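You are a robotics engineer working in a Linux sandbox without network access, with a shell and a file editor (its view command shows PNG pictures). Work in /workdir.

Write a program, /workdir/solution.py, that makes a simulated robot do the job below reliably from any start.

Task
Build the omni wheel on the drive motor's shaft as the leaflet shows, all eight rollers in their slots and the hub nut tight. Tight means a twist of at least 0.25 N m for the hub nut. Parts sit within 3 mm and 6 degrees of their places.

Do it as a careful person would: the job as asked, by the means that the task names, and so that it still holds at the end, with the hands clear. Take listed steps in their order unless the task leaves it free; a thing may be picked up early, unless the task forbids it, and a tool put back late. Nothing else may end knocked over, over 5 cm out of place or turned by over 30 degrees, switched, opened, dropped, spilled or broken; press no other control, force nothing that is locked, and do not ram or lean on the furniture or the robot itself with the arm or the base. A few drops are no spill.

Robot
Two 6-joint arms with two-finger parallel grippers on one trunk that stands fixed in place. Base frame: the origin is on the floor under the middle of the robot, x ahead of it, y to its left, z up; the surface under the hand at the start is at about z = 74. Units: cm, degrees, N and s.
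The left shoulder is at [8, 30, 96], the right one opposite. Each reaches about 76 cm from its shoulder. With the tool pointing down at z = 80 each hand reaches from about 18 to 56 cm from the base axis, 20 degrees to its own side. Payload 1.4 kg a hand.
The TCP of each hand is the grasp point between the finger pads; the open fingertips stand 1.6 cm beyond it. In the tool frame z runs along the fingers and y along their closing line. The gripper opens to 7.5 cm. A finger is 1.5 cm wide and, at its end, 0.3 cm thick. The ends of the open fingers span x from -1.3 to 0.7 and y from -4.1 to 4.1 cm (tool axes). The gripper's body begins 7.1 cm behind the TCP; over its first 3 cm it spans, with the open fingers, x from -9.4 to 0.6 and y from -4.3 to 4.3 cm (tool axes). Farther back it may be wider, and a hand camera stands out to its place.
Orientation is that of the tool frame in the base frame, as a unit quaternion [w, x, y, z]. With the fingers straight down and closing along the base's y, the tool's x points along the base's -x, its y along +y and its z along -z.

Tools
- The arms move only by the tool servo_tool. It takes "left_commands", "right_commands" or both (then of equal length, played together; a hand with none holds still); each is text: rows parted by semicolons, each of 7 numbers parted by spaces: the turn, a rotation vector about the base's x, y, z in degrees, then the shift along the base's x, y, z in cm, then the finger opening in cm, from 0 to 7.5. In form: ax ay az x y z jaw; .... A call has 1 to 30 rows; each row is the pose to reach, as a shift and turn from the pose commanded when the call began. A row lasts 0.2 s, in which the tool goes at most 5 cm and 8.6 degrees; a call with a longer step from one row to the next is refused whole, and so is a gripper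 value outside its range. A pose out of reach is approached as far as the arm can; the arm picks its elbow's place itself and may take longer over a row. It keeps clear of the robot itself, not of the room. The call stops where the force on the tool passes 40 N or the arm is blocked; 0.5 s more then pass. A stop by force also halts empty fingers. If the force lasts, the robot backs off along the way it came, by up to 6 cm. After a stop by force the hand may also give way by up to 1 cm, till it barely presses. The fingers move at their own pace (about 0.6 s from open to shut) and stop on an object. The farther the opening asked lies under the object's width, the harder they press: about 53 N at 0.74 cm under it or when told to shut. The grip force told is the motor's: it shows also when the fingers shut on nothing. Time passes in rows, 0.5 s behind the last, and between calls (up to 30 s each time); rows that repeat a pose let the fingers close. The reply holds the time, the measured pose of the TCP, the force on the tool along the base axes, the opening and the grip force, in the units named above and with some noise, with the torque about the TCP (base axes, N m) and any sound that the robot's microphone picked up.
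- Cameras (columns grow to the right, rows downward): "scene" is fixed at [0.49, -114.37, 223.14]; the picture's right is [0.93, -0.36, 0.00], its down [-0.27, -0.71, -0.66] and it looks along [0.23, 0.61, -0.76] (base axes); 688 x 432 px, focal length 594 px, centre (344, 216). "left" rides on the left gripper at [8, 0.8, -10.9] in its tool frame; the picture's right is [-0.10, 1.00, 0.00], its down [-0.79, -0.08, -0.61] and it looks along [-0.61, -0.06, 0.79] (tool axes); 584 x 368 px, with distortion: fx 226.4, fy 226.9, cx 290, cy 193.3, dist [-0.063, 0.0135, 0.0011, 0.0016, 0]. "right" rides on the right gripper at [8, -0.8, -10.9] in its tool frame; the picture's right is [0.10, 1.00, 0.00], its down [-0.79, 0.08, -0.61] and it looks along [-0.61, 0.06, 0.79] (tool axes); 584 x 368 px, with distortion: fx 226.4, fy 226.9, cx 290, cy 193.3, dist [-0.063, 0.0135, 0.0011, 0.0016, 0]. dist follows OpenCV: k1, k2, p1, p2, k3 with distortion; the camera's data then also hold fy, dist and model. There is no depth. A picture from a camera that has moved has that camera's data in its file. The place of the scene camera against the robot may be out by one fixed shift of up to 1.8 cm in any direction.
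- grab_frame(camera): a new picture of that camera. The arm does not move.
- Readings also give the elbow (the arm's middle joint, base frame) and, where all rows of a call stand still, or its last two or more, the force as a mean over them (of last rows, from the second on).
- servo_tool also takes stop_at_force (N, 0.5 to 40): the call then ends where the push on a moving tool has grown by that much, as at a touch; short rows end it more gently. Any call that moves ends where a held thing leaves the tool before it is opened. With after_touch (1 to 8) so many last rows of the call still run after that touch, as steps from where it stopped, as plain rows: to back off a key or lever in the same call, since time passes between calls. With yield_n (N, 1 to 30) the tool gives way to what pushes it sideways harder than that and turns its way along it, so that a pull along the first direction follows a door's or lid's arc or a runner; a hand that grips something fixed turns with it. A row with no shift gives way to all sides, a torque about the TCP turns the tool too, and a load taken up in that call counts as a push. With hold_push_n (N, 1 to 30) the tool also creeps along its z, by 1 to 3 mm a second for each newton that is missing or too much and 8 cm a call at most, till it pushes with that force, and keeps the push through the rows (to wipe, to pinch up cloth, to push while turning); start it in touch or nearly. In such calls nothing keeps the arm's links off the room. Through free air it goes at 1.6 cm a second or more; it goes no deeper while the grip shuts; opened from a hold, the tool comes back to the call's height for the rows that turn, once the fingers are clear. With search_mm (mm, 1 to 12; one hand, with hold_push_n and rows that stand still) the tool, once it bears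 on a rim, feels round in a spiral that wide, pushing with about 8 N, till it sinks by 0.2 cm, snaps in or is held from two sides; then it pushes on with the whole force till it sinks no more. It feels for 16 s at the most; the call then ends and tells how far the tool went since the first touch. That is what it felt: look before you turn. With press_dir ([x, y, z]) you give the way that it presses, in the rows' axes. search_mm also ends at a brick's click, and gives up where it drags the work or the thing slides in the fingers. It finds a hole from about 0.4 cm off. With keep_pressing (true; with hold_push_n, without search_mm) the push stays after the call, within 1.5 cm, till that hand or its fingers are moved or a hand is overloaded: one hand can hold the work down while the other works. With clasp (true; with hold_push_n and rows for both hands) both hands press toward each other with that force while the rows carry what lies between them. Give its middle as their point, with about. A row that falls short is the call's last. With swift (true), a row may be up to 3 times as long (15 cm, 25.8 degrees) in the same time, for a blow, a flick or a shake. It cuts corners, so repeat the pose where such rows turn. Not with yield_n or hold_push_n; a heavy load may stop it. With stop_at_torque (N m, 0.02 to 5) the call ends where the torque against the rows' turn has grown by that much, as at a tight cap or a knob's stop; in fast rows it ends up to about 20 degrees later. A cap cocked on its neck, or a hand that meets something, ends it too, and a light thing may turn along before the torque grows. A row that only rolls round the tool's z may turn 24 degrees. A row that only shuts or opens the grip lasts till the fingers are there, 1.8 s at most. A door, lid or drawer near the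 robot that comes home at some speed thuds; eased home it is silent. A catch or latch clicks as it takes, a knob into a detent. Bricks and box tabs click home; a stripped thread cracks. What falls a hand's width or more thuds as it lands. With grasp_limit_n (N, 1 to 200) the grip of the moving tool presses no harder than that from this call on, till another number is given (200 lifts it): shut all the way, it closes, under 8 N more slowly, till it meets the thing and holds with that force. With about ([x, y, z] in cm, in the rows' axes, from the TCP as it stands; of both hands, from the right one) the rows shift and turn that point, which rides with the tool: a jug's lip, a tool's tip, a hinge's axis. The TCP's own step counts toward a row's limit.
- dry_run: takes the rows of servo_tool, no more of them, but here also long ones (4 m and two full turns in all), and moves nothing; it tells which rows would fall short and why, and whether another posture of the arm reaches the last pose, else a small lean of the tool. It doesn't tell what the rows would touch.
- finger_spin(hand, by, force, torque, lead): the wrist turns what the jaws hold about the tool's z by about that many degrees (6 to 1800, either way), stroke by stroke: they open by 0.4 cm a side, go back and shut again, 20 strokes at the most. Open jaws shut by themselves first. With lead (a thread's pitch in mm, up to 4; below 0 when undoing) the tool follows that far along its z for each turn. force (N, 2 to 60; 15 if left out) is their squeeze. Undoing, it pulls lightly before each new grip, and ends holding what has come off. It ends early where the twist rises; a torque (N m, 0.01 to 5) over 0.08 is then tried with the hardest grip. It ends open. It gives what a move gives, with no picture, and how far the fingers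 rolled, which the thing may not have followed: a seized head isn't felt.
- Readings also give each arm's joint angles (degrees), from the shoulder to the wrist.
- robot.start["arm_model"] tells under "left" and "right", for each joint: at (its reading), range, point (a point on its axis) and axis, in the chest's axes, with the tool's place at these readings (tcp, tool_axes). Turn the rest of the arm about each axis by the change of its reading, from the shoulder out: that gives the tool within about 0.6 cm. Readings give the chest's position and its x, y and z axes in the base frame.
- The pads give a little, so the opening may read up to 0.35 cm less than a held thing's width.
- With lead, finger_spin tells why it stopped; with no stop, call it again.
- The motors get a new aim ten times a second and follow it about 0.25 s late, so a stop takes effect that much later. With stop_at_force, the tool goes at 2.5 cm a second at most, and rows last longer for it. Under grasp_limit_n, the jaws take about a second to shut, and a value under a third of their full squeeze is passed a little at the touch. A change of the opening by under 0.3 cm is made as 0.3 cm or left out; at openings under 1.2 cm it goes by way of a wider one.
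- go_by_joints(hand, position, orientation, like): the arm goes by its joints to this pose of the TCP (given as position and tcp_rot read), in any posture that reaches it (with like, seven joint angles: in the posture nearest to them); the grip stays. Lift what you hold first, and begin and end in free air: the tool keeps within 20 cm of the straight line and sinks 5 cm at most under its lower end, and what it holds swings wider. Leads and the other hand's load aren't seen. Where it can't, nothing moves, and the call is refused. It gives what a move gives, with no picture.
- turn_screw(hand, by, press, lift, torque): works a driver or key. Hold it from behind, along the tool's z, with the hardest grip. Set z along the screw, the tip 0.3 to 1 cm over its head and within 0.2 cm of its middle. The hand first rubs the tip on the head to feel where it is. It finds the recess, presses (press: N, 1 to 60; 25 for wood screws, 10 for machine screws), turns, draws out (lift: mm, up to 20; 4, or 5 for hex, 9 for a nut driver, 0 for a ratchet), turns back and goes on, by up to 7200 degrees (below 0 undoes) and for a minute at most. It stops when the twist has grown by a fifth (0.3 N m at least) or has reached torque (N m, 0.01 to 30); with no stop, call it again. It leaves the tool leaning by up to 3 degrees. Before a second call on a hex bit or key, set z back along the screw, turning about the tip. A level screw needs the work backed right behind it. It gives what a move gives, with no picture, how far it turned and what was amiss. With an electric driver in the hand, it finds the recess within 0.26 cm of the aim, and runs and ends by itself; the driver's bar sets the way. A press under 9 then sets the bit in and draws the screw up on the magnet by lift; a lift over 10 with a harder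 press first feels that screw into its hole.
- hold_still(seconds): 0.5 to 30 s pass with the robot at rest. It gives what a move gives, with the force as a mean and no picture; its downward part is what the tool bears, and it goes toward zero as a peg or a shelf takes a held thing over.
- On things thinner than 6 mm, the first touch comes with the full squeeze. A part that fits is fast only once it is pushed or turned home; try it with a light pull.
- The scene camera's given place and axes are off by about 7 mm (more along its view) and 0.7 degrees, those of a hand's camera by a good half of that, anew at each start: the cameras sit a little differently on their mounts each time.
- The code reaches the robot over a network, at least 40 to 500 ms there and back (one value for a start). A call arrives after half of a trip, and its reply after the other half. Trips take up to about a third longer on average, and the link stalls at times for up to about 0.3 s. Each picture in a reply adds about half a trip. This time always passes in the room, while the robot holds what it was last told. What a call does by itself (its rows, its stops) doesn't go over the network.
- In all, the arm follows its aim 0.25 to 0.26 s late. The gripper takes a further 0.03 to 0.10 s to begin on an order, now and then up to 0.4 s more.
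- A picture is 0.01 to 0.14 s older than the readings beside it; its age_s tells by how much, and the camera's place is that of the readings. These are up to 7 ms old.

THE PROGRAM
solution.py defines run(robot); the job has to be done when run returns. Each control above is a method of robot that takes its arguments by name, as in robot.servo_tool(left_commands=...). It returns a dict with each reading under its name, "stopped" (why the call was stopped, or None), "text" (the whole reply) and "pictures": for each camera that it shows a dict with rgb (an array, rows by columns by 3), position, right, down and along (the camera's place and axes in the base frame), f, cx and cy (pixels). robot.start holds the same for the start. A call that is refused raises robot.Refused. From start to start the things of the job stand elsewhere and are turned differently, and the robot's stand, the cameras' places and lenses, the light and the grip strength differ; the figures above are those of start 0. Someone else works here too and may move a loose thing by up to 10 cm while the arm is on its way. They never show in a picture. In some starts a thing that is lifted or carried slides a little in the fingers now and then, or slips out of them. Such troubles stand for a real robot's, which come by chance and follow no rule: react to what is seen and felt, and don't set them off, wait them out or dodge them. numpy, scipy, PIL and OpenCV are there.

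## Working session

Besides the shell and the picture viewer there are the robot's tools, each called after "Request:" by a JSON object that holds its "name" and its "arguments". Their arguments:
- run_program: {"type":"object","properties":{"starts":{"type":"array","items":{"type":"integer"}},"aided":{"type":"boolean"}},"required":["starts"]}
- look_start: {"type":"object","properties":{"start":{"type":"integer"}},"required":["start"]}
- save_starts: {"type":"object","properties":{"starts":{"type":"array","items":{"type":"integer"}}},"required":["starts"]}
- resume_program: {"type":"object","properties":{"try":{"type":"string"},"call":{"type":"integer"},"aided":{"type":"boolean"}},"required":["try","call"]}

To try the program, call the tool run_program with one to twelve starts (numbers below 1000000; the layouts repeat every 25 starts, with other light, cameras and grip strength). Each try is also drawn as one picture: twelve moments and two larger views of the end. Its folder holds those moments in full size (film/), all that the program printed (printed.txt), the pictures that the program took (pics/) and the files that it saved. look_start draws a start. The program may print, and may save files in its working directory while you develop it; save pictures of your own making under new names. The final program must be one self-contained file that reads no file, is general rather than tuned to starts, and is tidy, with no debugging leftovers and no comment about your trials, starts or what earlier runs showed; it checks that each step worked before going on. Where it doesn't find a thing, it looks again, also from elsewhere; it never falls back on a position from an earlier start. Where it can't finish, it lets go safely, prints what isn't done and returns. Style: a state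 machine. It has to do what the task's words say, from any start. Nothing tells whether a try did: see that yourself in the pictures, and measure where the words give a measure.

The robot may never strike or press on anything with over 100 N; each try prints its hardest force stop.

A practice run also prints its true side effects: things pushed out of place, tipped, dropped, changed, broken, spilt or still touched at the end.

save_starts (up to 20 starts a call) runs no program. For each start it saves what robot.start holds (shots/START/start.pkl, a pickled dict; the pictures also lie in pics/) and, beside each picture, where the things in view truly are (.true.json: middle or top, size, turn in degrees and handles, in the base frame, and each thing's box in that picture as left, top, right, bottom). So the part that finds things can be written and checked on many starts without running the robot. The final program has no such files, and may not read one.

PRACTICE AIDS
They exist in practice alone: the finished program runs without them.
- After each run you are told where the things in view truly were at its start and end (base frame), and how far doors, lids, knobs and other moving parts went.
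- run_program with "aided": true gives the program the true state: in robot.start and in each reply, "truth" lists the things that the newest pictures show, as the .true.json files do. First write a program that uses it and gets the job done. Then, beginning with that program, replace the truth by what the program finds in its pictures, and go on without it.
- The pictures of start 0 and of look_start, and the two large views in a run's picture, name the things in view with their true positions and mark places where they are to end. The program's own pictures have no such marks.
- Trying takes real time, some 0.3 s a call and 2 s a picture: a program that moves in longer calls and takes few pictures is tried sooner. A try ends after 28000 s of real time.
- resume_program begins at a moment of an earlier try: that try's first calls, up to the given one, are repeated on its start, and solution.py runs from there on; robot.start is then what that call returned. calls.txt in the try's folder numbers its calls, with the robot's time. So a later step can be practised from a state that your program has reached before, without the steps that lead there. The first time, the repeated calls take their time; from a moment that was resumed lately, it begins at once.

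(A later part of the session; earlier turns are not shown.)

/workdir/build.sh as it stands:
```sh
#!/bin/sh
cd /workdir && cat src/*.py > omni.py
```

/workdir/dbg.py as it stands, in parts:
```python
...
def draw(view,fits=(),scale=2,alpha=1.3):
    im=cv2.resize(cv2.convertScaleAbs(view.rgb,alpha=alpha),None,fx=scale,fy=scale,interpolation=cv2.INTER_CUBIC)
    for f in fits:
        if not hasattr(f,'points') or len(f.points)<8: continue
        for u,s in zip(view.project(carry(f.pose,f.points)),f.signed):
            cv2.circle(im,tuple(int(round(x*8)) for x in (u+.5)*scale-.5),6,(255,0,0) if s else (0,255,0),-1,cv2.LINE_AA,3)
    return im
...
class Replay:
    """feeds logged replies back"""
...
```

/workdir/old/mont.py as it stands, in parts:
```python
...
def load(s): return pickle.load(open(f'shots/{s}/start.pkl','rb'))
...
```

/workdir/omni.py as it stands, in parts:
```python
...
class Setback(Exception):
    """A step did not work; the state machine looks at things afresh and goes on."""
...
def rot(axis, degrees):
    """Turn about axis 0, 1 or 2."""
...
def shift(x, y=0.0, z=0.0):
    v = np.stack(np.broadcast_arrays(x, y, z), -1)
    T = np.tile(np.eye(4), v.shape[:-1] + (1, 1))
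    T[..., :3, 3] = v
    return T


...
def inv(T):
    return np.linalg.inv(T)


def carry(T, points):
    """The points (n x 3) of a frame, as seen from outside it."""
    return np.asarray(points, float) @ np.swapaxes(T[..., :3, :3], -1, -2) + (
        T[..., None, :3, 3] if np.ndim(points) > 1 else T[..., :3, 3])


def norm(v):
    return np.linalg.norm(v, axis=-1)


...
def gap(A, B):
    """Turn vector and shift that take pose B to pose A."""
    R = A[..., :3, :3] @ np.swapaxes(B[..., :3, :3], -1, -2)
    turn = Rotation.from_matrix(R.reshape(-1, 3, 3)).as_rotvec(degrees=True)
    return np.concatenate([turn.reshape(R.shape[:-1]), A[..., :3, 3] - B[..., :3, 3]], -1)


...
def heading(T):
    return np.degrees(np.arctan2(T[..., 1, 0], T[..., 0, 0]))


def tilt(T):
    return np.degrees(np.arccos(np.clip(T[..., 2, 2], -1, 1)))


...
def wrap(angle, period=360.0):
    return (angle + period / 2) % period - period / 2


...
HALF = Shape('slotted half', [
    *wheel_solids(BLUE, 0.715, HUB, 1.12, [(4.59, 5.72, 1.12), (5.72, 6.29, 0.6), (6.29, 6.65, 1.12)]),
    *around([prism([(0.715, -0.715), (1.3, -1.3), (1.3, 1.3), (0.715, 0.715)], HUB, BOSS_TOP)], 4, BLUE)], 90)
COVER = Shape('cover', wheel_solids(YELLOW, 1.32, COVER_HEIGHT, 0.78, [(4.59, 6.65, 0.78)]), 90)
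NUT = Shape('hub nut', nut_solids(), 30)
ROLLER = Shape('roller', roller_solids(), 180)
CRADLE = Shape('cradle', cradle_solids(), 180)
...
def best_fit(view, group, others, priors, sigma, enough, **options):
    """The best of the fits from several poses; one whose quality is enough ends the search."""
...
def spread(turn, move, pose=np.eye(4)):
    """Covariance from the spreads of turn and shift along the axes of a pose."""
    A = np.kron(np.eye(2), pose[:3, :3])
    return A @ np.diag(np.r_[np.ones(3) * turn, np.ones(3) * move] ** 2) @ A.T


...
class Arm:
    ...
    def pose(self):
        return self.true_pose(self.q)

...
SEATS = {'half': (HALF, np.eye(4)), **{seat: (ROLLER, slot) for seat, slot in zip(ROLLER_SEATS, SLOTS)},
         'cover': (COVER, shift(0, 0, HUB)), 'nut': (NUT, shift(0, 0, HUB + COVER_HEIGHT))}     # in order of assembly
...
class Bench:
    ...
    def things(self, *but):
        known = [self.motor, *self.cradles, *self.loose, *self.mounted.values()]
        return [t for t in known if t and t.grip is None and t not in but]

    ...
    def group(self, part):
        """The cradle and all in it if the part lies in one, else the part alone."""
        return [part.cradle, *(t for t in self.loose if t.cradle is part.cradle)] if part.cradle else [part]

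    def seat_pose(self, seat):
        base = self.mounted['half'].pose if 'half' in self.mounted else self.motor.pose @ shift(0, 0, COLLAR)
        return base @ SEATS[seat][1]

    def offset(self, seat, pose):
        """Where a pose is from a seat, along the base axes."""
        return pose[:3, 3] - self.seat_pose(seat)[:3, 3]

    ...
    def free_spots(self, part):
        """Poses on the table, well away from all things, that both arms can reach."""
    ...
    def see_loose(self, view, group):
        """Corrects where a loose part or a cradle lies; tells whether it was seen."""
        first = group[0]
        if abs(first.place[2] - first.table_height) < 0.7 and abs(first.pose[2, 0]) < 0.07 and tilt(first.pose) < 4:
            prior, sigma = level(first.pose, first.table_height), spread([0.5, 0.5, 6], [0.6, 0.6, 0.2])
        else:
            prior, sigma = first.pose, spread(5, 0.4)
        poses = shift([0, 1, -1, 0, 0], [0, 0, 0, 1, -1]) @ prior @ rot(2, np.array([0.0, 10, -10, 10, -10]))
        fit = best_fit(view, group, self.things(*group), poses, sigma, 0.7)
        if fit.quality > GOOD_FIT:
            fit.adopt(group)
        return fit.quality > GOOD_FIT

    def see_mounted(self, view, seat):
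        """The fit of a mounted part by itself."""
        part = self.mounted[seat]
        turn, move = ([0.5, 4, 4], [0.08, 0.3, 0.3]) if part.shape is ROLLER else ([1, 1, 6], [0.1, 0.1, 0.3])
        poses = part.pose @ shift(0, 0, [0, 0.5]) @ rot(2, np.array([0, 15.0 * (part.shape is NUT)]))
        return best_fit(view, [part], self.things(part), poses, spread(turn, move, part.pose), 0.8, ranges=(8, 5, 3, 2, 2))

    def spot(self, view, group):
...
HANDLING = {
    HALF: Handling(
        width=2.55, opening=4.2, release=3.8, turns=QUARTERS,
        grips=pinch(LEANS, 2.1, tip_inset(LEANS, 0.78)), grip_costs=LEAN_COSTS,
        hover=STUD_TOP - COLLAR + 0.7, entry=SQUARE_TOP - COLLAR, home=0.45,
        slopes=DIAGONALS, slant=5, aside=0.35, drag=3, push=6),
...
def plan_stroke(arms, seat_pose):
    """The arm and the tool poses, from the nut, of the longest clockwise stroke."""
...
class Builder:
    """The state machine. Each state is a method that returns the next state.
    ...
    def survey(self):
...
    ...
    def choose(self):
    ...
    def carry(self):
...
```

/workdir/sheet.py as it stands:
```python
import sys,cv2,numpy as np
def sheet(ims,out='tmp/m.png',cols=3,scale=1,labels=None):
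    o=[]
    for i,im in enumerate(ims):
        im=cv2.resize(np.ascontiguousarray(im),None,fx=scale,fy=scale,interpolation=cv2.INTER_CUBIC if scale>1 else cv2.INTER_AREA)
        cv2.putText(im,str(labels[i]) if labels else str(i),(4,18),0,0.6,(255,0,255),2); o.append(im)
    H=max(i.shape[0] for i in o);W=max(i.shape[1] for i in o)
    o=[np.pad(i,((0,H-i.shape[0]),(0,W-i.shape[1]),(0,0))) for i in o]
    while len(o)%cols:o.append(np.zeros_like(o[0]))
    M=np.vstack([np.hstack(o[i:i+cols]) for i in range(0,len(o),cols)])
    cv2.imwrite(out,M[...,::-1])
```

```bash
                print('Setback:', trouble)
                self.setbacks += 1
                state = self.recover
        undone = ['the %s is not in place' % seat for seat in SEATS if seat not in self.bench.mounted]
        undone += [] if self.tight else ['the nut is not tight']
        print('Not done: ' + '; '.join(undone) if undone else 'The wheel is built and its nut is tight.')

    # ---- moving about and looking

    def park(self, arm):
        goal = station(arm, *PARK)
        if np.abs(arm.q - goal).max() > 6:
            arm.sweep(route(arm, goal, self.bench.things()), rest=0)

    def travel(self, arm, goal):
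        """Takes an arm to the goal joints, after the other arm has made way."""
        if arm is not self.arm:
            self.park(self.arm)
        self.arm = arm
        arm.sweep(route(arm, goal, self.bench.things()))

    def look(self):
        view = self.arm.snap()
        if self.arm.held:
            self.bench.see_held(view)
        return view

    def views_of(self, target, angles, arms=None):
        """Pictures of a place from the given angles, by the nearer arm first."""
        for arm in arms or sorted(self.arms, key=lambda arm: norm(target - arm.base) - 10 * (arm is self.arm)):
            for distance, side, slant, roll in angles:
                goal = viewpoint(arm, target, self.bench.things(), distance, side + self.variation(), slant, roll)
                if goal is not None:
                    self.travel(arm, goal)
                    yield arm.snap()

    def views_from(self, arm, stations):
        for k, (bearing, *rest) in enumerate(stations):
            arm.jaw = 7.5 - 1.5 * (k % 2)       # the fingers, at two openings, tell where the camera sits
            self.travel(arm, station(arm, bearing + self.variation(), *rest))
            yield arm.snap()

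    def variation(self):
        """Degrees by which the viewpoints change after each setback."""
        return 12 * np.sin(2.4 * self.setbacks)

    # ---- states: finding things

    def survey(self):
        """Looks over the bench with both hands, which also calibrates the arms."""
        def sight(views, shapes, sigma=spread(5, 2)):
            return [fit for view in views for shape in shapes for fit in sightings(view, new_group(shape), [], sigma)]

        views, large = [], (MOTOR, HALF, COVER, CRADLE)
        for arm in self.arms:
            arm.sweep([raised(arm, arm.q, 98.0), station(arm, *PARK)], rest=0)
        for arm in self.arms:
            own = list(self.views_from(arm, SURVEY + MORE_STATIONS * (self.setbacks > 0)))
            arm.calibrate_camera(own)
            views += own
        fits = sight(views, large)
        self.bench.map_out(self.arms, views, fits)
        close = list(self.views_of(self.bench.motor.place + 3 * UP, MOTOR_VIEWS, self.arms[::-1]))
        fits, views = fits + sight(close, large), views + close
        self.bench.map_out(self.arms, views, fits)
        self.bench.map_out(self.arms, views, fits + sight(views, [NUT], spread([1, 1, 8], 0.3)))
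        return self.choose

    def search(self):
        """Looks for a missing thing: first where it was last, then round the motor and over the whole bench."""
        bench, group = self.bench, self.bench.missing[0]
        rounds = [self.views_of(np.r_[group[0].place[:2], TABLE], [(32, 0, 25, 0), (26, 45, 35, 0)]),
                  *(self.views_from(arm, SURVEY + MORE_STATIONS) for arm in self.arms),
                  self.views_of(bench.motor.place + 3 * UP, MOTOR_VIEWS)]
        for view in (view for views in rounds for view in views):
            for fit in bench.spot(view, group)[:2]:
                fit.adopt(group)
                if group[0].shape is ROLLER:
                    group[0].pose = unrolled(group[0].pose)
                closer = islice(self.views_of(group[0].place, [(21, 0, 25, 0), (21, 40, 35, 0)]), 2)
                if any(bench.see_loose(view, group) for view in closer):
                    bench.add(bench.missing.pop(0))
                    return self.choose
        raise Setback('the %s is not to be seen' % group[0].shape.name)

    def inspect(self):
        """Looks at the wheel from several sides till every mounted part has been seen in its seat."""
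        bench = self.bench
        doubtful = {seat: [] for seat in bench.mounted}
        for view in self.views_of(bench.seat_pose('cover')[:3, 3], WHEEL_VIEWS):
            bench.see_wheel(view)
            for seat in list(doubtful):
                doubtful[seat].append(bench.see_mounted(view, seat))
                if self.is_seated(seat, doubtful[seat][-1]):
                    del doubtful[seat]
            if not doubtful:
                break
        for seat, fits in doubtful.items():
            if any(fit.seen > 12 for fit in fits):
                return self.take_back(seat, max(fits, key=lambda fit: fit.evidence))
        self.inspected = True
        return self.choose

    def is_seated(self, seat, fit):
        offset = self.bench.offset(seat, fit.pose)
        home = offset[2] < 0.3 if seat == 'nut' and self.tight else HANDLING[fit.shape].is_home(offset)
        return fit.quality > GOOD_FIT and fit.seen > 8 and home

    def take_back(self, seat, fit):
        """Gives up a mounted part that is not in its seat, so that it is mounted anew."""
        bench = self.bench
        if 'nut' in bench.mounted and (seat != 'nut' or self.turned > 0):
            print('The %s does not sit right, and the nut is already on.' % seat)
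            self.setbacks = MOST_SETBACKS
            del bench.mounted[seat]
            return self.finish
        if fit.quality > GOOD_FIT:
            fit.adopt(fit.group)
            bench.add([bench.mounted.pop(seat)])
        else:
            bench.lose(fit.group)
        raise Setback('the %s is not in its seat' % seat)

    # ---- states: mounting a part

    def choose(self):
        bench, self.job = self.bench, None
        seats = bench.next_seats()
        if self.setbacks >= MOST_SETBACKS:
            return self.finish
        if bench.missing:
            return self.search
        if not self.inspected and (seats == ['cover'] or self.tight):
            return self.inspect
        if not seats:
            return self.finish if self.tight else self.reach_nut
        self.job = plan_job(bench, self.arms, self.arm, self.failures)
        if not np.isfinite(self.job.cost):
            part = self.job.part
            bench.lose(bench.group(part))
            raise Setback('no hand can get at the %s' % part.shape.name)
        self.setbacks += self.job.seat is None
        return self.fetch

    def fetch(self):
        """Closes in on the part, looking again at each step, and lifts it."""
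        job, bench = self.job, self.bench
        arm, part, group, planned = job.arm, job.part, bench.group(job.part), job.part.pose
        arm.jaw = job.handling.opening
        self.travel(arm, raised(arm, arm.joints(backed_off(job.grasp, 2.5)), job.grasp[2, 3] + 5))
        for distance in (2.5, 0.0, None):
            view = self.look()
            if part.place[2] > TABLE + 5:
                bench.see_wheel(view)
            if not bench.see_loose(view, group):
                bench.lose(group)
                raise Setback('the %s is not where it was' % group[0].shape.name)
            moved = gap(part.pose, planned)
            if norm(moved[3:]) > 1.2 or (norm(moved[:3]) > 8 and part.shape is not NUT):
                raise Setback('the %s has moved' % group[0].shape.name)
            if distance is not None:
                arm.glide(backed_off(job.grasp, distance))
        arm.trim(np.zeros(3), job.grasp[:3, 3], 0.12, 0.1)
        arm.shut()
        if abs(arm.width - job.handling.width) > 0.4:
            part.cradle = None
            bench.lose([part])
            raise Setback('the fingers missed the %s' % part.shape.name)
        grip = inv(job.grip)
        grip[[0, 2], 3] = (inv(arm.pose) @ part.pose)[[0, 2], 3]
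        arm.hold(part, grip)
        self.lift()
        self.look()
        return self.carry if job.seat else self.put_down

    def lift(self):
        """Takes the tool straight up from what it works at, with a held part clear of the shaft."""
        part, rise = self.arm.held, 2.5
        if part and norm(part.place[:2] - self.bench.motor.place[:2]) < 1.5:
            rise = max(rise, TABLE + STUD_TOP + 0.7 - part.place[2])
        self.arm.glide(self.arm.true_pose(raised(self.arm, self.arm.q, self.arm.pose[2, 3] + rise)))

    def over_seat(self, height, slant=0.0, aside=0.0, twist=0.0):
        """The tool pose that holds the part at a height over its seat, slanted down its slope and set aside."""
        job = self.job
        step = np.r_[np.cross(UP, job.slope) * slant + UP * twist, job.slope * aside + UP * height]
        return nudge(self.bench.seat_pose(job.seat) @ job.turn_to, step) @ inv(job.part.grip)

    def carry(self):
        """Brings the part over its seat, in the way that suits how it lies in the fingers."""
        job, bench = self.job, self.bench
        arm, way = job.arm, job.handling
        (cost,), (job.turn_to,) = way.rate_seating(arm, [job.part], job.seat, inv(job.part.grip)[None], bench)
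        if not np.isfinite(cost):
            raise Setback('the %s cannot be seated as it is held' % job.part.shape.name)
        slopes, rooms = way.slopes @ bench.seat_pose(job.seat)[:3, :3].T, []
        for job.slope in slopes:
            rooms.append(arm.room(arm.joints(self.over_seat(way.entry + 0.65, way.slant, way.aside))))
        job.slopes = [slopes[k] for k in np.argsort(rooms)[::-1] if rooms[k] >= min(max(rooms), 4)]
        above = self.over_seat(way.hover)
        self.travel(arm, raised(arm, arm.joints(above), above[2, 3] + 1))
        if not bench.see_wheel(self.look()):
            raise Setback('the wheel is not to be seen')
        if job.part.shape is HALF:
            self.align(way.hover, 0, 0)
        return self.seat

    def align(self, height, slant, aside):
        """Brings the held part to a height over its seat by sight."""
        arm, part = self.arm, self.job.part
        arm.glide(self.over_seat(height, slant, aside))
        for _ in range(3):
            self.bench.see_wheel(self.look())
            tool = self.over_seat(height, slant, aside)
            miss = gap(tool @ part.grip, part.pose)
            if norm(miss[3:5]) < 0.15 and abs(miss[5]) < 0.3 and norm(miss[:3]) < 1.5:
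                return
            if norm(miss[3:]) > 0.4 or norm(miss[:3]) > 1.2:
                arm.glide(tool)
            arm.trim(part.grip[:3, 3], (tool @ part.grip)[:3, 3], 0.1, 0.2)

    def seat(self):
        job = self.job
        arm, way = job.arm, job.handling
        for attempt in range(6):
            job.slope = job.slopes[attempt // 2 % len(job.slopes)]
            self.align(way.entry + 0.65, way.slant, way.aside / 2)
            if self.enter() and self.press_home():
                return self.release
            arm.relax()
            arm.glide(shift(0, 0, way.entry + 0.65 - self.bench.offset(job.seat, job.part.pose)[2]) @ arm.pose)
        self.inspected = False
        raise Setback('the %s does not go into its seat' % job.part.shape.name)

    def enter(self):
        """Sets the part down slanted and drags it till it catches; tells whether it then sank."""
        job = self.job
        way = job.handling
        drag = -np.sign(way.aside) * way.drag * job.slope
        job.arm.bear(job.part.grip[:3, 3], [
            (self.over_seat(way.entry, way.slant, way.aside), -1.5 * UP),
            (self.over_seat(way.entry, way.slant), drag - 1.5 * UP),
            (self.over_seat(way.entry - 0.4, way.slant / 2), 0.3 * drag - 0.5 * way.push * UP)])
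        return self.bench.offset(job.seat, job.part.pose)[2] < way.entry - 0.3

    def press_home(self):
        """Levels the part and presses it down, working it to and fro; tells whether it was seen at home."""
        job = self.job
        way, sideways = job.handling, np.zeros(3)
        for k, twist in enumerate((0, 2, -2, 0)):
            job.arm.bear(job.part.grip[:3, 3], [(self.over_seat(way.rest, twist=twist), sideways - way.push * UP)])
            seen = self.bench.see_wheel(self.look())
            offset = self.bench.offset(job.seat, job.part.pose)
            if seen and way.is_home(offset):
                return True
            if offset[2] > way.entry - 0.2 or norm(offset[:2]) > 0.8:
                break
            sideways = -unit(offset * [1, 1, 0]) * (1.2 + k) * (norm(offset[:2]) > 0.15)
        return False

    def release(self):
        """Lets the part go and looks whether it stays in its seat."""
        job, bench = self.job, self.bench
        self.back_off(job.handling.release)
        job.part.pose = shift(0, 0, job.handling.rest) @ bench.seat_pose(job.seat)
        bench.loose.remove(job.part)
        bench.mounted[job.seat] = job.part
        view = self.look()
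        bench.see_wheel(view)
        return self.choose if self.is_seated(job.seat, bench.see_mounted(view, job.seat)) else self.inspect

    def back_off(self, opening):
        self.arm.relax()
        self.arm.let_go(opening)
        self.arm.glide(backed_off(self.arm.pose, 2.5))

    # ---- states: tightening the nut

    def reach_nut(self):
        arm, self.stroke_poses = plan_stroke(self.arms, self.bench.seat_pose('nut'))
        arm.jaw = HANDLING[NUT].opening
        self.travel(arm, arm.joints(shift(0, 0, 2.7) @ self.at_nut()[0]))
        self.see_nut()
        return self.stroke

    def at_nut(self):
        """The tool poses of a stroke, at the nut's present height."""
        height = self.bench.offset('nut', self.bench.mounted['nut'].pose)[2]
        return self.bench.seat_pose('nut') @ shift(0, 0, max(height, 0)) @ self.stroke_poses

    def see_nut(self):
        view = self.look()
        if not self.bench.see_wheel(view):
            raise Setback('the wheel is not to be seen')
        fit = self.bench.see_mounted(view, 'nut')
        if fit.quality > GOOD_FIT:
            fit.adopt(fit.group)

    def grip_nut(self, force):
        arm, tool = self.arm, self.at_nut()[0]
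        if norm(gap(tool, arm.pose)[3:]) > 0.5:
            arm.glide(tool)
        arm.trim(np.zeros(3), tool[:3, 3], 0.15, 0.15)
        arm.shut(force)
        if abs(arm.width - HANDLING[NUT].width) > 0.4:
            self.inspected = False
            raise Setback('the fingers missed the nut')

    def turn_back(self):
        """Opens the fingers and takes them back round the nut to the start of a stroke."""
        arm = self.arm
        arm.relax()
        arm.let_go(HANDLING[NUT].opening)
        joints = arm.joints(self.at_nut())
        arm.sweep(list(joints[:norm(joints - arm.q).argmin() + 1][::-1]), rest=2)
        self.see_nut()

    def stroke(self):
        """Runs the nut down by one stroke, with a light grip, till it bears."""
        arm, nut = self.arm, self.bench.mounted['nut']
        if self.turned > 2 * 360 * HANDLING[NUT].rest / THREAD_PITCH:
            self.turned = 0.0
            raise Setback('the nut does not draw down')
        self.grip_nut(12)
        joints, push = arm.joints(self.at_nut()), arm.give(np.zeros(3), -UP)
        free = arm.play([arm.lead(a, b) + push for a, b in zip(joints, joints[1:])], 2, stop_at_torque=0.25)
        turn = 6.4 * norm(joints - arm.q).argmin()
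        nut.pose = nut.pose @ rot(2, -turn) @ shift(0, 0, -THREAD_PITCH * turn / 360)
        self.turned += turn + 10
        self.turn_back()
        return self.stroke if free else self.firm_up

    def firm_up(self):
        """Turns the nut on in small steps, with the full grip, till the twist is reached."""
        arm = self.arm
        self.grip_nut(200)
        joints = arm.joints(self.at_nut()[:10])
        for goal in [q for a, b in zip(joints, joints[1:]) for q in ((a + b) / 2, b)]:
            arm.play([arm.lead(arm.q, goal)], 2)
            if arm.twist > TIGHT:
                self.tight, self.inspected = True, False
                self.back_off(HANDLING[NUT].opening)
                return self.choose
        self.turn_back()
        return self.stroke

    # ---- states: getting out of trouble

    def recover(self):
        """Takes the hand out of where a step failed."""
        arm, part = self.arm, self.arm.held
        if self.job:
            self.failures[arm.name, self.job.seat] += part is not None and not arm.slipped
        if arm.slipped:
            self.bench.lose([part])
            arm.let_go(arm.width)
        arm.relax()
        if not arm.held and arm.jaw == 0:
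            arm.let_go(min(arm.width + 0.8, 7.5))
        self.lift()
        if arm.held:
            return self.put_down
        if self.bench.motor is None:
            return self.survey if self.setbacks < 3 else self.finish
        return self.choose

    def put_down(self):
        """Lays the held part on a free spot of the table, to be taken anew."""
        arm, part, bench = self.arm, self.arm.held, self.bench
        way = HANDLING[part.shape]
        self.look()
        for pose in bench.free_spots(part):
            (cost,), (turn,) = way.rate(arm, pose, inv(part.grip)[None], bench.things(), way.opening, 2.5)
            if np.isfinite(cost):
                break
        else:
            raise Setback('there is no place to put the %s' % part.shape.name)
        self.travel(arm, arm.joints(shift(0, 0, 2.5) @ pose @ turn @ inv(part.grip)))
        self.look()
        arm.bear(part.grip[:3, 3], [(pose @ turn @ inv(part.grip), -3 * UP)])
        self.back_off(way.opening)
        part.pose = pose
        if not bench.see_loose(self.look(), [part]):
            bench.lose([part])
        return self.choose

    def finish(self):
        """Takes the hands clear."""
        for arm in sorted(self.arms, key=lambda arm: arm is not self.arm):
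            self.park(arm)


def run(robot):
    Builder(robot).run()
E
python3 - <<'E'
def sub(path,a,b):
    s=open(path).read(); assert s.count(a)==1,(path,a,s.count(a)); open(path,'w').write(s.replace(a,b))
sub('/workdir/src/a_head.py','from itertools import product','from itertools import islice, product')
sub('/workdir/src/a_head.py','def wrap(angle','''def unrolled(T):
    """Pose T turned about its x till its y is level."""
    return T @ rot(0, np.degrees(np.arctan2(-T[2, 1], T[2, 2])))


def wrap(angle''')
E
./build.sh; python3 -c "import omni" && awk 'length>120{print FILENAME": "FNR}' src/*.py; wc -l omni.py
```

```text
src/e_bench.py: 205
1632 omni.py
```

```bash
cd /workdir && python3 - <<'E'
def sub(path,a,b):
    s=open(path).read(); assert s.count(a)==1,(path,a,s.count(a)); open(path,'w').write(s.replace(a,b))
sub('src/e_bench.py'," and abs(first.pose[2, 0]) < 0.07 and tilt"," and tilt")
sub('src/e_bench.py','''        return best_fit(view, [part], self.things(part), poses, spread(turn, move, part.pose), 0.8, ranges=(8, 5, 3, 2, 2))
''','''        sigma = spread(turn, move, part.pose)
        return best_fit(view, [part], self.things(part), poses, sigma, 0.8, ranges=(8, 5, 3, 2, 2))
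''')
E
cat > dev.py <<'E'
"""logging wrapper around omni.py"""
import sys,os,pickle,time,traceback,json
sys.path.insert(0,'/workdir')
from dbg import *
LOG=open('dev.txt','w'); CALLS=[]; STATE={'n':0,'t':0,'truth':None,'last':{}}; STATS=Counter()
def log(*a): print(*a,file=LOG,flush=True)
def f2(v): return '['+' '.join('%.2f'%x for x in np.ravel(v))+']'
class Rec:
    def __init__(s,r): s.r=r; s.start=r.start; s.Refused=r.Refused; CALLS.append(('start',None,r.start))
    def __getattr__(s,name):
        def call(**kw):
            try: out=getattr(s.r,name)(**kw)
            except s.Refused as e: log('** REFUSED',STATE['n'],e); raise
            STATE['n']+=1; STATE['t']=out.get('time',STATE['t'])
            if name!='grab_frame': STATE['last']=out
            CALLS.append((name,kw,{k:v for k,v in out.items()}))
            if out.get('stopped'): log('    !! stopped',STATE['n'],out['stopped'])
            for line in out.get('text','').split('\n'):
                if 'sound' in line.lower() or 'heard' in line.lower(): log('    !!',STATE['n'],line)
            if name=='grab_frame': STATE['truth']=out.get('truth')
            return out
        return call
B=[None]; VIEW=[None,[]]
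def flush():
    v,fits=VIEW
    if v is not None: cv2.imwrite('v%04d.jpg'%v.n,draw(v,fits)[:600,:,::-1],[cv2.IMWRITE_JPEG_QUALITY,80])
    VIEW[:]=[None,[]]
def wrapm(cls,name,after,before=None):
    f=getattr(cls,name,None)
    if f is None: return
    def g(self,*a,**k):
        if before: before(self,*a,**k)
        r=f(self,*a,**k); after(self,r,*a,**k); return r
    g.__name__=name; setattr(cls,name,g)
def where(arm):
    b=B[0]; L=STATE['last']; s='f%s w%.2f tw%.2f'%(L.get(arm.name+'_wrist_force'),arm.width,arm.twist)
    if arm.held and b.job and b.job.seat:
        S=b.bench.seat_pose(b.job.seat); g=gap(arm.held.pose,S@b.job.turn_to)
        if norm(g[3:])<8: s='off%s rot%s '%(f2(g[3:]@S[:3,:3]),f2(g[:3]@S[:3,:3]))+s
    return s
NAMES={ROLLER:'roller',HALF:'slotted wheel half',COVER:'wheel cover',NUT:'hub nut',CRADLE:'roller cradle'}
def snapped(arm,v):
    flush(); v.n=STATE['n']; VIEW[0]=v
    T=STATE['truth']; b=B[0]; bench=b.bench
    part,seat=(b.job.part,b.job.seat) if b.job else (bench.mounted.get('nut'),'nut')
    if T and part:
        T=T['things'] if isinstance(T,dict) else T
        H=[t for t in T if t['name']=='slotted wheel half']
        P=sorted([t for t in T if t['name']==NAMES[part.shape]],key=lambda t:norm(t['centre']-part.place))
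        if P:
            s='   truth %s yaw %s tilt %s'%(P[0]['centre'],P[0]['yaw'],P[0]['tilt'])
            if H and 'half' in bench.mounted and seat:
                h=heading(bench.mounted['half'].pose)
                S=shift(*H[0]['centre'])@shift(0,0,-1.4)@rot(2,h+wrap(H[0]['yaw']-h,90))@SEATS[seat][1]
                o=carry(inv(S),P[0]['centre'])-[0,0,{ROLLER:0,COVER:.88,NUT:.88,HALF:1.4}[part.shape]]
                if norm(o)<8: s+=' off'+f2(o)
            log(s)
DEPTH=[0]
def logfit(f,view,group,extra=''):
    if view is VIEW[0] and f.quality>.2: VIEW[1].append(f)
    if B[0].bench.motor and STATE.get('state')!='survey': log('   fit',view.n,group[0].shape.name,'q%.2f n%.0f e%.0f b%.2f'%(f.quality,f.seen,f.evidence,f.bias),f2(gap(f.pose,group[0].pose)),extra)
_bf=omni.best_fit
def bf(view,group,*a,**k):
    DEPTH[0]=0; f=_bf(view,group,*a,**k); logfit(f,view,group,'x%d'%DEPTH[0] if DEPTH[0]>1 else ''); return f
omni.best_fit=bf
def counted(*a,**k): DEPTH[0]+=1
wrapm(Fit,'__init__',counted)
wrapm(Arm,'snap',snapped)
for m in('glide','trim','bear','relax','shut','let_go','sweep'): wrapm(Arm,m,lambda a,r,*x,m=m,**k:STATE.get('state')!='survey' and log('  ',m,STATE['n'],where(a)))
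def chosen(b,r):
    j=b.job
    if j: log(' job',j.arm.name,j.part.shape.name,f2(j.part.place),'->',j.seat,'cost %.1f lean %.0f'%(j.cost,180-tilt(j.grip)),'roll %.0f'%tilt(j.turn_from))
wrapm(Builder,'choose',chosen)
def seen(b,r):
    log('   => seen',where(b.arm)) if b.arm.held else None
wrapm(Bench,'see_wheel',lambda s,r,v:seen(B[0],r))
def tally(name):
    def f(b,r,*a): STATS[b.job.part.shape.name.split()[-1],name,bool(r)]+=1; log('  ',name.upper(),r)
    return f
wrapm(Builder,'enter',tally('enter')); wrapm(Builder,'press_home',tally('press'))
wrapm(Builder,'is_seated',lambda b,r,seat,fit:log('   seated',seat,r,f2(b.bench.offset(seat,fit.pose)@b.bench.seat_pose(seat)[:3,:3])))
wrapm(Builder,'survey',lambda b,r:[log(' ',t.shape.name,f2(t.place),'%.1f'%heading(t.pose)) for t in b.bench.things() if t.shape is not ROLLER]+[log(' err',f2(a.error),f2((a.mount-a.given_mount)[:3,3])) for a in b.arms])
def snapshot(b,name):
    for a in b.arms+[b]: a.robot=None
    names={id(v):k for k,v in vars(omni).items() if isinstance(v,Shape)}; names.update({id(h):('H',s.name) for s,h in HANDLING.items()})
    class P(pickle.Pickler):
        def persistent_id(s,o): return names.get(id(o))
    try: P(open('s%04d_%s.pkl'%(STATE['n'],name),'wb')).dump(vars(b))
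    finally:
        for a in b.arms+[b]: a.robot=STATE['robot']
def restore(path,robot):
    class U(pickle.Unpickler):
        def persistent_load(s,k): return [h for sh,h in HANDLING.items() if sh.name==k[1]][0] if isinstance(k,tuple) else getattr(omni,k)
    b=Builder(robot) if robot else Builder.__new__(Builder); vars(b).update(U(open(path,'rb')).load())
    for a in b.arms+[b]: a.robot=robot
    return b
for m in('survey','choose','fetch','carry','seat','release','recover','search','reach_nut','stroke','firm_up','inspect','finish','put_down','flip','nudge'):
    def before(b,*a,m=m):
        STATE['state']=m; log('%s @%d t=%.0f'%(m.upper(),STATE['n'],STATE['t']))
        if m in('choose','carry','seat','recover','firm_up'): snapshot(b,m)
    wrapm(Builder,m,lambda *a:None,before)
_si=Setback.__init__
def si(s,*a): _si(s,*a); log('** SETBACK',STATE['n'],*a); print('@%d'%STATE['n'],end=' ')
Setback.__init__=si
def run(robot,resume=None,body=None):
    r=STATE['robot']=Rec(robot); t=time.time()
    try:
        if resume:
            base=os.path.basename(resume); STATE['n']=int(base[1:5]); b=B[0]=restore(resume,None)
            for a in b.arms+[b]: a.robot=r
            if body: body(b)
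            else: b.run(getattr(b,base[6:-4]))
        else:
            b=B[0]=Builder(r); b.run()
    except Exception: log(traceback.format_exc()); print(traceback.format_exc()[-600:])
    flush(); pickle.dump(CALLS,open('calls.pkl','wb'))
    s=' '.join('%s:%d/%d/%d'%(n,STATS[n,'enter',True]+STATS[n,'enter',False],STATS[n,'enter',True],STATS[n,'press',True]) for n in('half','roller','cover','nut'))
    log('STATS',s); print(s,'real %.0f s'%(time.time()-t))
    log('friction',[f2(a.friction) for a in b.arms],'sag',[f2(a.sag) for a in b.arms])
E
cat > solution.py <<'E'
import sys
sys.path.insert(0,'/workdir')
import dev
def run(robot): dev.run(robot)
E
cp solution.py dev_solution.py; ./build.sh; cd tmp && python3 - <<'E'
import sys; sys.path.insert(0,'/workdir')
import dev
from dev import *
# offline: replay the survey of a logged run, then plan
R=Replay('/workdir/runs/019_start6/calls.pkl'); r=STATE['robot']=Rec(R); b=B[0]=Builder(r)
t=time.time(); b.survey(); print(time.time()-t,R.n); t=time.time(); b.choose(); print(time.time()-t)
print(open('dev.txt').read())
bench=b.bench; h=[p for p in bench.loose if p.shape is HALF][0]; bench.loose.remove(h); h.pose=bench.seat_pose('half'); bench.mounted['half']=h
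t=time.time(); b.choose(); print(time.time()-t,b.job.seat,b.job.cost)
t=time.time(); a,P=plan_stroke(b.arms,bench.seat_pose('nut')); print(time.time()-t,a.name,len(P),180-tilt(P[0]),heading(P[0]))
t=time.time(); print(len(bench.free_spots(h)),bench.free_spots(h)[0][:3,3],time.time()-t)
E
df -h /workdir | tail -1; du -sh /workdir/runs/019_start6
```

```text
8.789511680603027 41
0.06665635108947754
SURVEY @0 t=0
  motor [43.76 14.73 74.00] -1.0
  cradle [48.33 -26.39 74.00] 102.4
  cradle [40.49 46.98 74.00] 76.1
  slotted half [29.99 22.66 74.00] 82.1
  cover [33.21 3.97 74.00] 35.5
  hub nut [48.42 -7.81 74.00] 4.6
 err [-0.32 0.59 0.90 -1.38 -0.27 -2.49 -0.59 0.05 0.66 0.00 0.00 -0.28] [0.23 -0.04 0.55]
 err [-0.95 2.67 -2.06 5.60 0.14 2.02 0.60 -0.05 0.12 0.11 0.05 -0.58] [0.08 0.23 -0.43]
CHOOSE @41 t=86
 job left slotted half [29.99 22.66 74.00] -> half cost 0.0 lean 15 roll 0

8.087993383407593 roller 1 0.03824266975308642
0.004700899124145508 left 29 10.000000000000028 -114.39999999999897
21 [ 28. -16.  74.] 0.006206035614013672
/dev/vda        252G  2.3G   79G   3% /
126M	/workdir/runs/019_start6
```

Request:
{"name": "run_program", "arguments": {"starts": [0,1,2], "aided": true}}

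```text
start 0: the program ran to its end; ended at 1385 s after 648 calls; force stops 0; side effects: none; picture: runs/024_start0/film.png
truly, at the start (base frame, cm): slotted wheel half middle [33.3, 2.2, 75.4], turned 32.0 degrees; wheel cover middle [40.1, -18.3, 74.9], turned 173.0 degrees; roller middle [53.7, 25.2, 76.1], turned -68.0 degrees; roller middle [58.0, 27.0, 76.1], turned -68.0 degrees; roller middle [62.2, 28.7, 76.1], turned -68.0 degrees; roller middle [66.5, 30.5, 76.1], turned -68.0 degrees; roller middle [41.7, -32.3, 76.1], turned -110.0 degrees; roller middle [46.0, -33.9, 76.1], turned -110.0 degrees; roller middle [50.4, -35.5, 76.1], turned -110.0 degrees; roller middle [54.7, -37.1, 76.1], turned -110.0 degrees; hub nut middle [56.4, -16.0, 74.9], turned 150.0 degrees; roller cradle middle [48.2, -34.8, 75.1], turned -110.0 degrees; roller cradle middle [60.1, 27.9, 75.1], turned -68.0 degrees
truly, at the end (base frame, cm): slotted wheel half middle [49.5, -5.0, 83.2], turned 2.0 degrees; wheel cover middle [49.5, -5.0, 83.9], turned 93.0 degrees; roller middle [45.1, -1.0, 82.6], turned 47.0 degrees; roller middle [43.5, -5.3, 82.6], turned -88.0 degrees; roller middle [49.2, 1.0, 82.6], turned 2.0 degrees; roller middle [53.5, -0.6, 82.6], turned -43.0 degrees; roller middle [55.5, -4.7, 82.6], turned -88.0 degrees; roller middle [53.9, -9.0, 82.6], turned -132.0 degrees; roller middle [49.8, -11.0, 82.6], turned -177.0 degrees; roller middle [45.5, -9.5, 82.6], turned 138.0 degrees; hub nut middle [49.5, -5.0, 85.7], turned 24.0 degrees; roller cradle middle [47.8, -34.7, 75.1], turned -110.0 degrees
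@117 Setback: the cradle is not where it was
@161 Setback: the cradle is not where it was
@404 Setback: the roller does not go into its seat
The wheel is built and its nut is tight.
half:3/1/1 roller:21/12/8 cover:3/1/1 nut:2/1/1 real 556 s

start 1: the program ran to its end; ended at 1191 s after 633 calls; force stops 0; side effects: none; picture: runs/024_start1/film.png
truly, at the start (base frame, cm): slotted wheel half middle [39.2, 33.7, 75.4], turned -34.0 degrees; wheel cover middle [48.4, -1.4, 74.9], turned 17.0 degrees; roller middle [37.0, 51.1, 76.1], turned -86.0 degrees; roller middle [41.6, 51.4, 76.1], turned -86.0 degrees; roller middle [46.1, 51.7, 76.1], turned -86.0 degrees; roller middle [50.7, 52.0, 76.1], turned -86.0 degrees; roller middle [46.0, -22.1, 76.1], turned -78.0 degrees; roller middle [50.5, -21.2, 76.1], turned -78.0 degrees; roller middle [55.1, -20.2, 76.1], turned -78.0 degrees; roller middle [59.6, -19.3, 76.1], turned -78.0 degrees; hub nut middle [51.2, -34.4, 74.9], turned 37.0 degrees; roller cradle middle [52.9, -20.7, 75.1], turned -78.0 degrees; link middle [34.0, -71.0, 75.9], turned -90.0 degrees; parts board middle [39.7, -71.0, 74.8], turned -90.0 degrees; tape measure middle [83.0, -32.0, 77.3], turned -65.0 degrees
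truly, at the end (base frame, cm): slotted wheel half middle [44.5, 15.0, 83.2], turned -90.0 degrees; wheel cover middle [44.5, 15.0, 83.9], turned 0.0 degrees; roller middle [40.3, 19.3, 82.6], turned -135.0 degrees; roller middle [44.5, 21.0, 82.6], turned 180.0 degrees; roller middle [48.7, 19.2, 82.6], turned 135.0 degrees; roller middle [50.5, 15.0, 82.6], turned 90.0 degrees; roller middle [38.5, 15.1, 82.6], turned 90.0 degrees; roller middle [48.8, 10.7, 82.6], turned -135.0 degrees; roller middle [44.4, 8.9, 82.6], turned 180.0 degrees; roller middle [40.3, 10.8, 82.6], turned -45.0 degrees; hub nut middle [44.5, 15.0, 85.7], turned 20.0 degrees; roller cradle middle [43.1, 51.4, 75.1], turned -86.0 degrees; link middle [34.0, -71.0, 75.9], turned -90.0 degrees; parts board middle [39.7, -71.0, 74.8], turned -90.0 degrees
@220 Setback: the right arm cannot reach there
Setback: row 1 steps farther than a row can; nothing moved
Setback: row 1 steps farther than a row can; nothing moved
Setback: row 1 steps farther than a row can; nothing moved
Setback: row 1 steps farther than a row can; nothing moved
Setback: row 1 steps farther than a row can; nothing moved
Setback: row 1 steps farther than a row can; nothing moved
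Setback: row 1 steps farther than a row can; nothing moved
Setback: row 1 steps farther than a row can; nothing moved
Setback: row 1 steps farther than a row can; nothing moved
Setback: row 1 steps farther than a row can; nothing moved
Setback: row 1 steps farther than a row can; nothing moved
The wheel is built and its nut is tight.
half:1/1/1 roller:9/9/9 cover:1/1/1 nut:1/1/1 real 457 s

start 2: the program ran to its end; ended at 1059 s after 496 calls; force stops 0; side effects: none; picture: runs/024_start2/film.png
truly, at the start (base frame, cm): slotted wheel half middle [46.2, 30.2, 75.4], turned 165.0 degrees; wheel cover middle [25.6, 6.0, 74.9], turned 90.0 degrees; roller middle [31.3, 50.6, 76.1], turned -101.0 degrees; roller middle [35.8, 49.6, 76.1], turned -101.0 degrees; roller middle [40.3, 48.7, 76.1], turned -101.0 degrees; roller middle [44.8, 47.8, 76.1], turned -101.0 degrees; roller middle [50.3, -15.2, 76.1], turned -84.0 degrees; roller middle [54.8, -14.7, 76.1], turned -84.0 degrees; roller middle [59.4, -14.3, 76.1], turned -84.0 degrees; roller middle [64.0, -13.8, 76.1], turned -84.0 degrees; hub nut middle [37.6, 6.4, 74.9], turned -97.0 degrees; roller cradle middle [57.2, -14.5, 75.1], turned -84.0 degrees; roller cradle middle [38.1, 49.2, 75.1], turned -101.0 degrees; parts board middle [39.7, -71.0, 74.8], turned -90.0 degrees; tape measure middle [83.0, -32.0, 77.3], turned -65.0 degrees
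truly, at the end (base frame, cm): slotted wheel half middle [44.5, 15.0, 83.2], turned 92.0 degrees; wheel cover middle [25.6, 6.0, 74.9], turned 90.0 degrees; roller middle [40.0, 19.0, 82.6], turned -133.0 degrees; roller middle [44.2, 21.0, 82.6], turned -177.0 degrees; roller middle [48.5, 19.4, 82.6], turned 138.0 degrees; roller middle [50.5, 15.3, 82.6], turned 93.0 degrees; roller middle [48.9, 10.9, 82.6], turned -132.0 degrees; roller middle [44.8, 9.0, 82.6], turned -178.0 degrees; roller middle [38.5, 14.7, 82.6], turned -88.0 degrees; roller middle [40.5, 10.5, 82.6], turned -43.0 degrees; hub nut middle [37.6, 6.4, 74.9], turned -97.0 degrees; roller cradle middle [37.3, 49.1, 75.1], turned -101.0 degrees; link middle [34.0, -71.0, 75.9], turned -90.0 degrees; parts board middle [39.7, -71.0, 74.8], turned -90.0 degrees
@303 Setback: the cover is not where it was
@313 Setback: the cover is not where it was
@323 Setback: the cover is not where it was
@333 Setback: the cover is not where it was
@343 Setback: the cover is not where it was
@353 Setback: the cover is not where it was
@363 Setback: the cover is not where it was
@373 Setback: the cover is not where it was
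@383 Setback: the cover is not where it was
@393 Setback: the cover is not where it was
@403 Setback: the cover is not where it was
@413 Setback: the cover is not where it was
@423 Setback: the cover is not where it was
@433 Setback: the cover is not where it was
@443 Setback: the cover is not where it was
@453 Setback: the cover is not where it was
@463 Setback: the cover is not where it was
@473 Setback: the cover is not where it was
@483 Setback: the cover is not where it was
@493 Setback: the cover is not where it was
Not done: the cover is not in place; the nut is not in place; the nut is not tight
half:1/1/1 roller:8/8/8 cover:0/0/0 nut:0/0/0 real 381 s
```

```bash
cd /workdir && sed -n '/^FETCH @29[0-9]\|^FETCH @30[0-9]/,/^FETCH @31/p' runs/024_start2/dev.txt | head -50 | cut -c1-150; echo ======; grep -n -B14 -A12 "SETBACK 220" runs/024_start1/dev.txt | cut -c1-150; grep -c . runs/024_start1/dev.txt;  grep -n "REFUSED" runs/024_start1/dev.txt | head -3
```

```text
FETCH @299 t=660
   sweep 300 f[0.3, 0.2, 0.5] w6.62 tw0.00
   truth [25.6, 6.0, 74.9] yaw 90.0 tilt 0
   fit 301 cover q0.64 n313 e127 b0.19 [-0.28 0.47 -0.07 -0.09 0.04 0.25] x5
   glide 302 f[0.6, -0.5, 0.8] w6.62 tw0.03
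   truth [25.6, 6.0, 74.9] yaw 90.0 tilt 0
   fit 303 cover q0.42 n334 e31 b0.08 [0.26 -0.70 -0.60 -0.12 0.01 -0.06] x5
** SETBACK 303 the cover is not where it was
RECOVER @303 t=669
   relax 304 f[0.2, -0.4, 0.1] w6.62 tw-0.01
   glide 305 f[-0.6, -0.5, 0.2] w6.62 tw0.01
CHOOSE @305 t=674
SEARCH @305 t=674
   sweep 306 f[-0.4, -0.8, -1.1] w6.62 tw0.02
   fit 307 cover q0.78 n203 e123 b0.02 [0.10 -0.69 0.57 0.14 -0.42 -0.06] x2
   sweep 308 f[-0.5, 0.3, -0.5] w6.62 tw0.01
   fit 309 cover q0.78 n313 e197 b-0.06 [-0.24 0.69 -0.54 -0.25 0.24 0.06] 
CHOOSE @309 t=681
 job left cover [25.65 5.83 74.26] -> cover cost 0.0 lean 15 roll 0
FETCH @309 t=681
   sweep 310 f[0.4, -0.8, 0.8] w6.62 tw-0.02
   truth [25.6, 6.0, 74.9] yaw 90.0 tilt 0
   fit 311 cover q0.69 n322 e156 b0.13 [0.06 0.02 -0.39 -0.05 0.04 0.02] x5
   glide 312 f[0.2, -0.1, 0.8] w6.62 tw0.00
   truth [25.6, 6.0, 74.9] yaw 90.0 tilt 0
   fit 313 cover q0.45 n362 e35 b0.06 [0.06 0.15 -10.42 -1.15 0.09 -0.17] x5
** SETBACK 313 the cover is not where it was
RECOVER @313 t=688
   relax 314 f[-0.3, 0.9, 0.1] w6.62 tw-0.02
   glide 315 f[0.7, -0.1, -2.0] w6.62 tw0.01
CHOOSE @315 t=694
SEARCH @315 t=694
   sweep 316 f[0.1, 0.7, 0.5] w6.62 tw0.03
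   fit 317 cover q0.84 n199 e133 b0.01 [-0.22 0.19 0.45 0.30 -0.28 -0.06] x2
   sweep 318 f[0.8, 0.2, 0.9] w6.62 tw-0.01
   fit 319 cover q0.75 n306 e183 b0.03 [0.22 -0.27 0.05 -0.11 0.27 -0.01] 
CHOOSE @319 t=701
 job left cover [25.79 5.87 74.20] -> cover cost 0.0 lean 15 roll 0
FETCH @319 t=701
======
315-   bear 215 off[-0.31 0.03 -0.52] rot[0.03 0.72 0.07] f[-1.8, -1.7, 0.5] w2.44 tw-0.04
316-   truth [48.7, 10.7, 82.5] yaw -134.0 tilt 12 off[-0.07 -0.01 -0.25]
317-   fit 216 roller q0.81 n7 e-2 b0.04 [13.27 -13.14 -1.35 -0.33 -0.39 0.64] x8
318-   fit 216 slotted half q0.86 n263 e153 b0.09 [0.85 1.25 -1.28 -0.18 -0.13 -0.28] 
319-   => seen off[-0.48 -0.02 0.55] rot[-1.22 -18.24 0.43] f[-1.8, -1.7, 0.5] w2.44 tw-0.04
320-   bear 217 off[-0.47 0.02 0.66] rot[-0.81 -12.36 0.67] f[3.6, 3.6, 0.5] w2.44 tw-0.42
321-   truth [48.7, 10.7, 82.7] yaw -134.0 tilt 13 off[-0.07 -0.01 -0.05]
322-   fit 218 roller q0.71 n16 e7 b-0.06 [-13.31 13.20 1.39 0.36 0.45 -0.76] x11
323-   fit 218 slotted half q0.83 n277 e165 b0.17 [-1.51 0.97 -0.04 -0.11 -0.03 -0.09] 
324-   => seen off[0.20 0.01 -0.04] rot[-0.68 4.67 1.64] f[3.6, 3.6, 0.5] w2.44 tw-0.42
325-   PRESS True
326-RELEASE @218 t=404
327-   relax 219 off[0.60 -0.01 0.22] rot[-0.74 3.69 1.66] f[0.3, -0.1, 0.8] w2.44 tw-0.06
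328-   let_go 220 f[1.2, 0.1, -0.8] w3.13 tw-0.05
329:** SETBACK 220 the right arm cannot reach there
330-RECOVER @220 t=408
331-   relax 221 f[-0.3, -0.4, -0.2] w3.13 tw-0.01
332-   glide 222 f[3.0, 2.2, 0.7] w3.13 tw-0.03
333-CHOOSE @222 t=412
334- job left roller [49.38 10.14 82.59] -> roller 5 cost 2.0 lean 20 roll 0
335-FETCH @222 t=412
336-   sweep 223 f[0.3, -0.2, 0.1] w3.13 tw0.04
337-   sweep 224 f[-1.0, 1.1, -0.1] w3.63 tw-0.03
338-   truth [48.5, 10.6, 82.6] yaw -137.0 tilt 15
339-   fit 225 slotted half q0.91 n338 e224 b-0.02 [0.28 -1.69 -2.43 0.28 0.66 0.17] 
340-   fit 225 roller q0.87 n29 e12 b-0.08 [2.08 -2.28 -2.60 -0.31 0.13 -0.04] 
341-   glide 226 f[2.1, -1.1, 0.4] w3.63 tw0.06
1029
701:** REFUSED 415 row 1 steps farther than a row can; nothing moved
725:** REFUSED 433 row 1 steps farther than a row can; nothing moved
749:** REFUSED 449 row 1 steps farther than a row can; nothing moved
```

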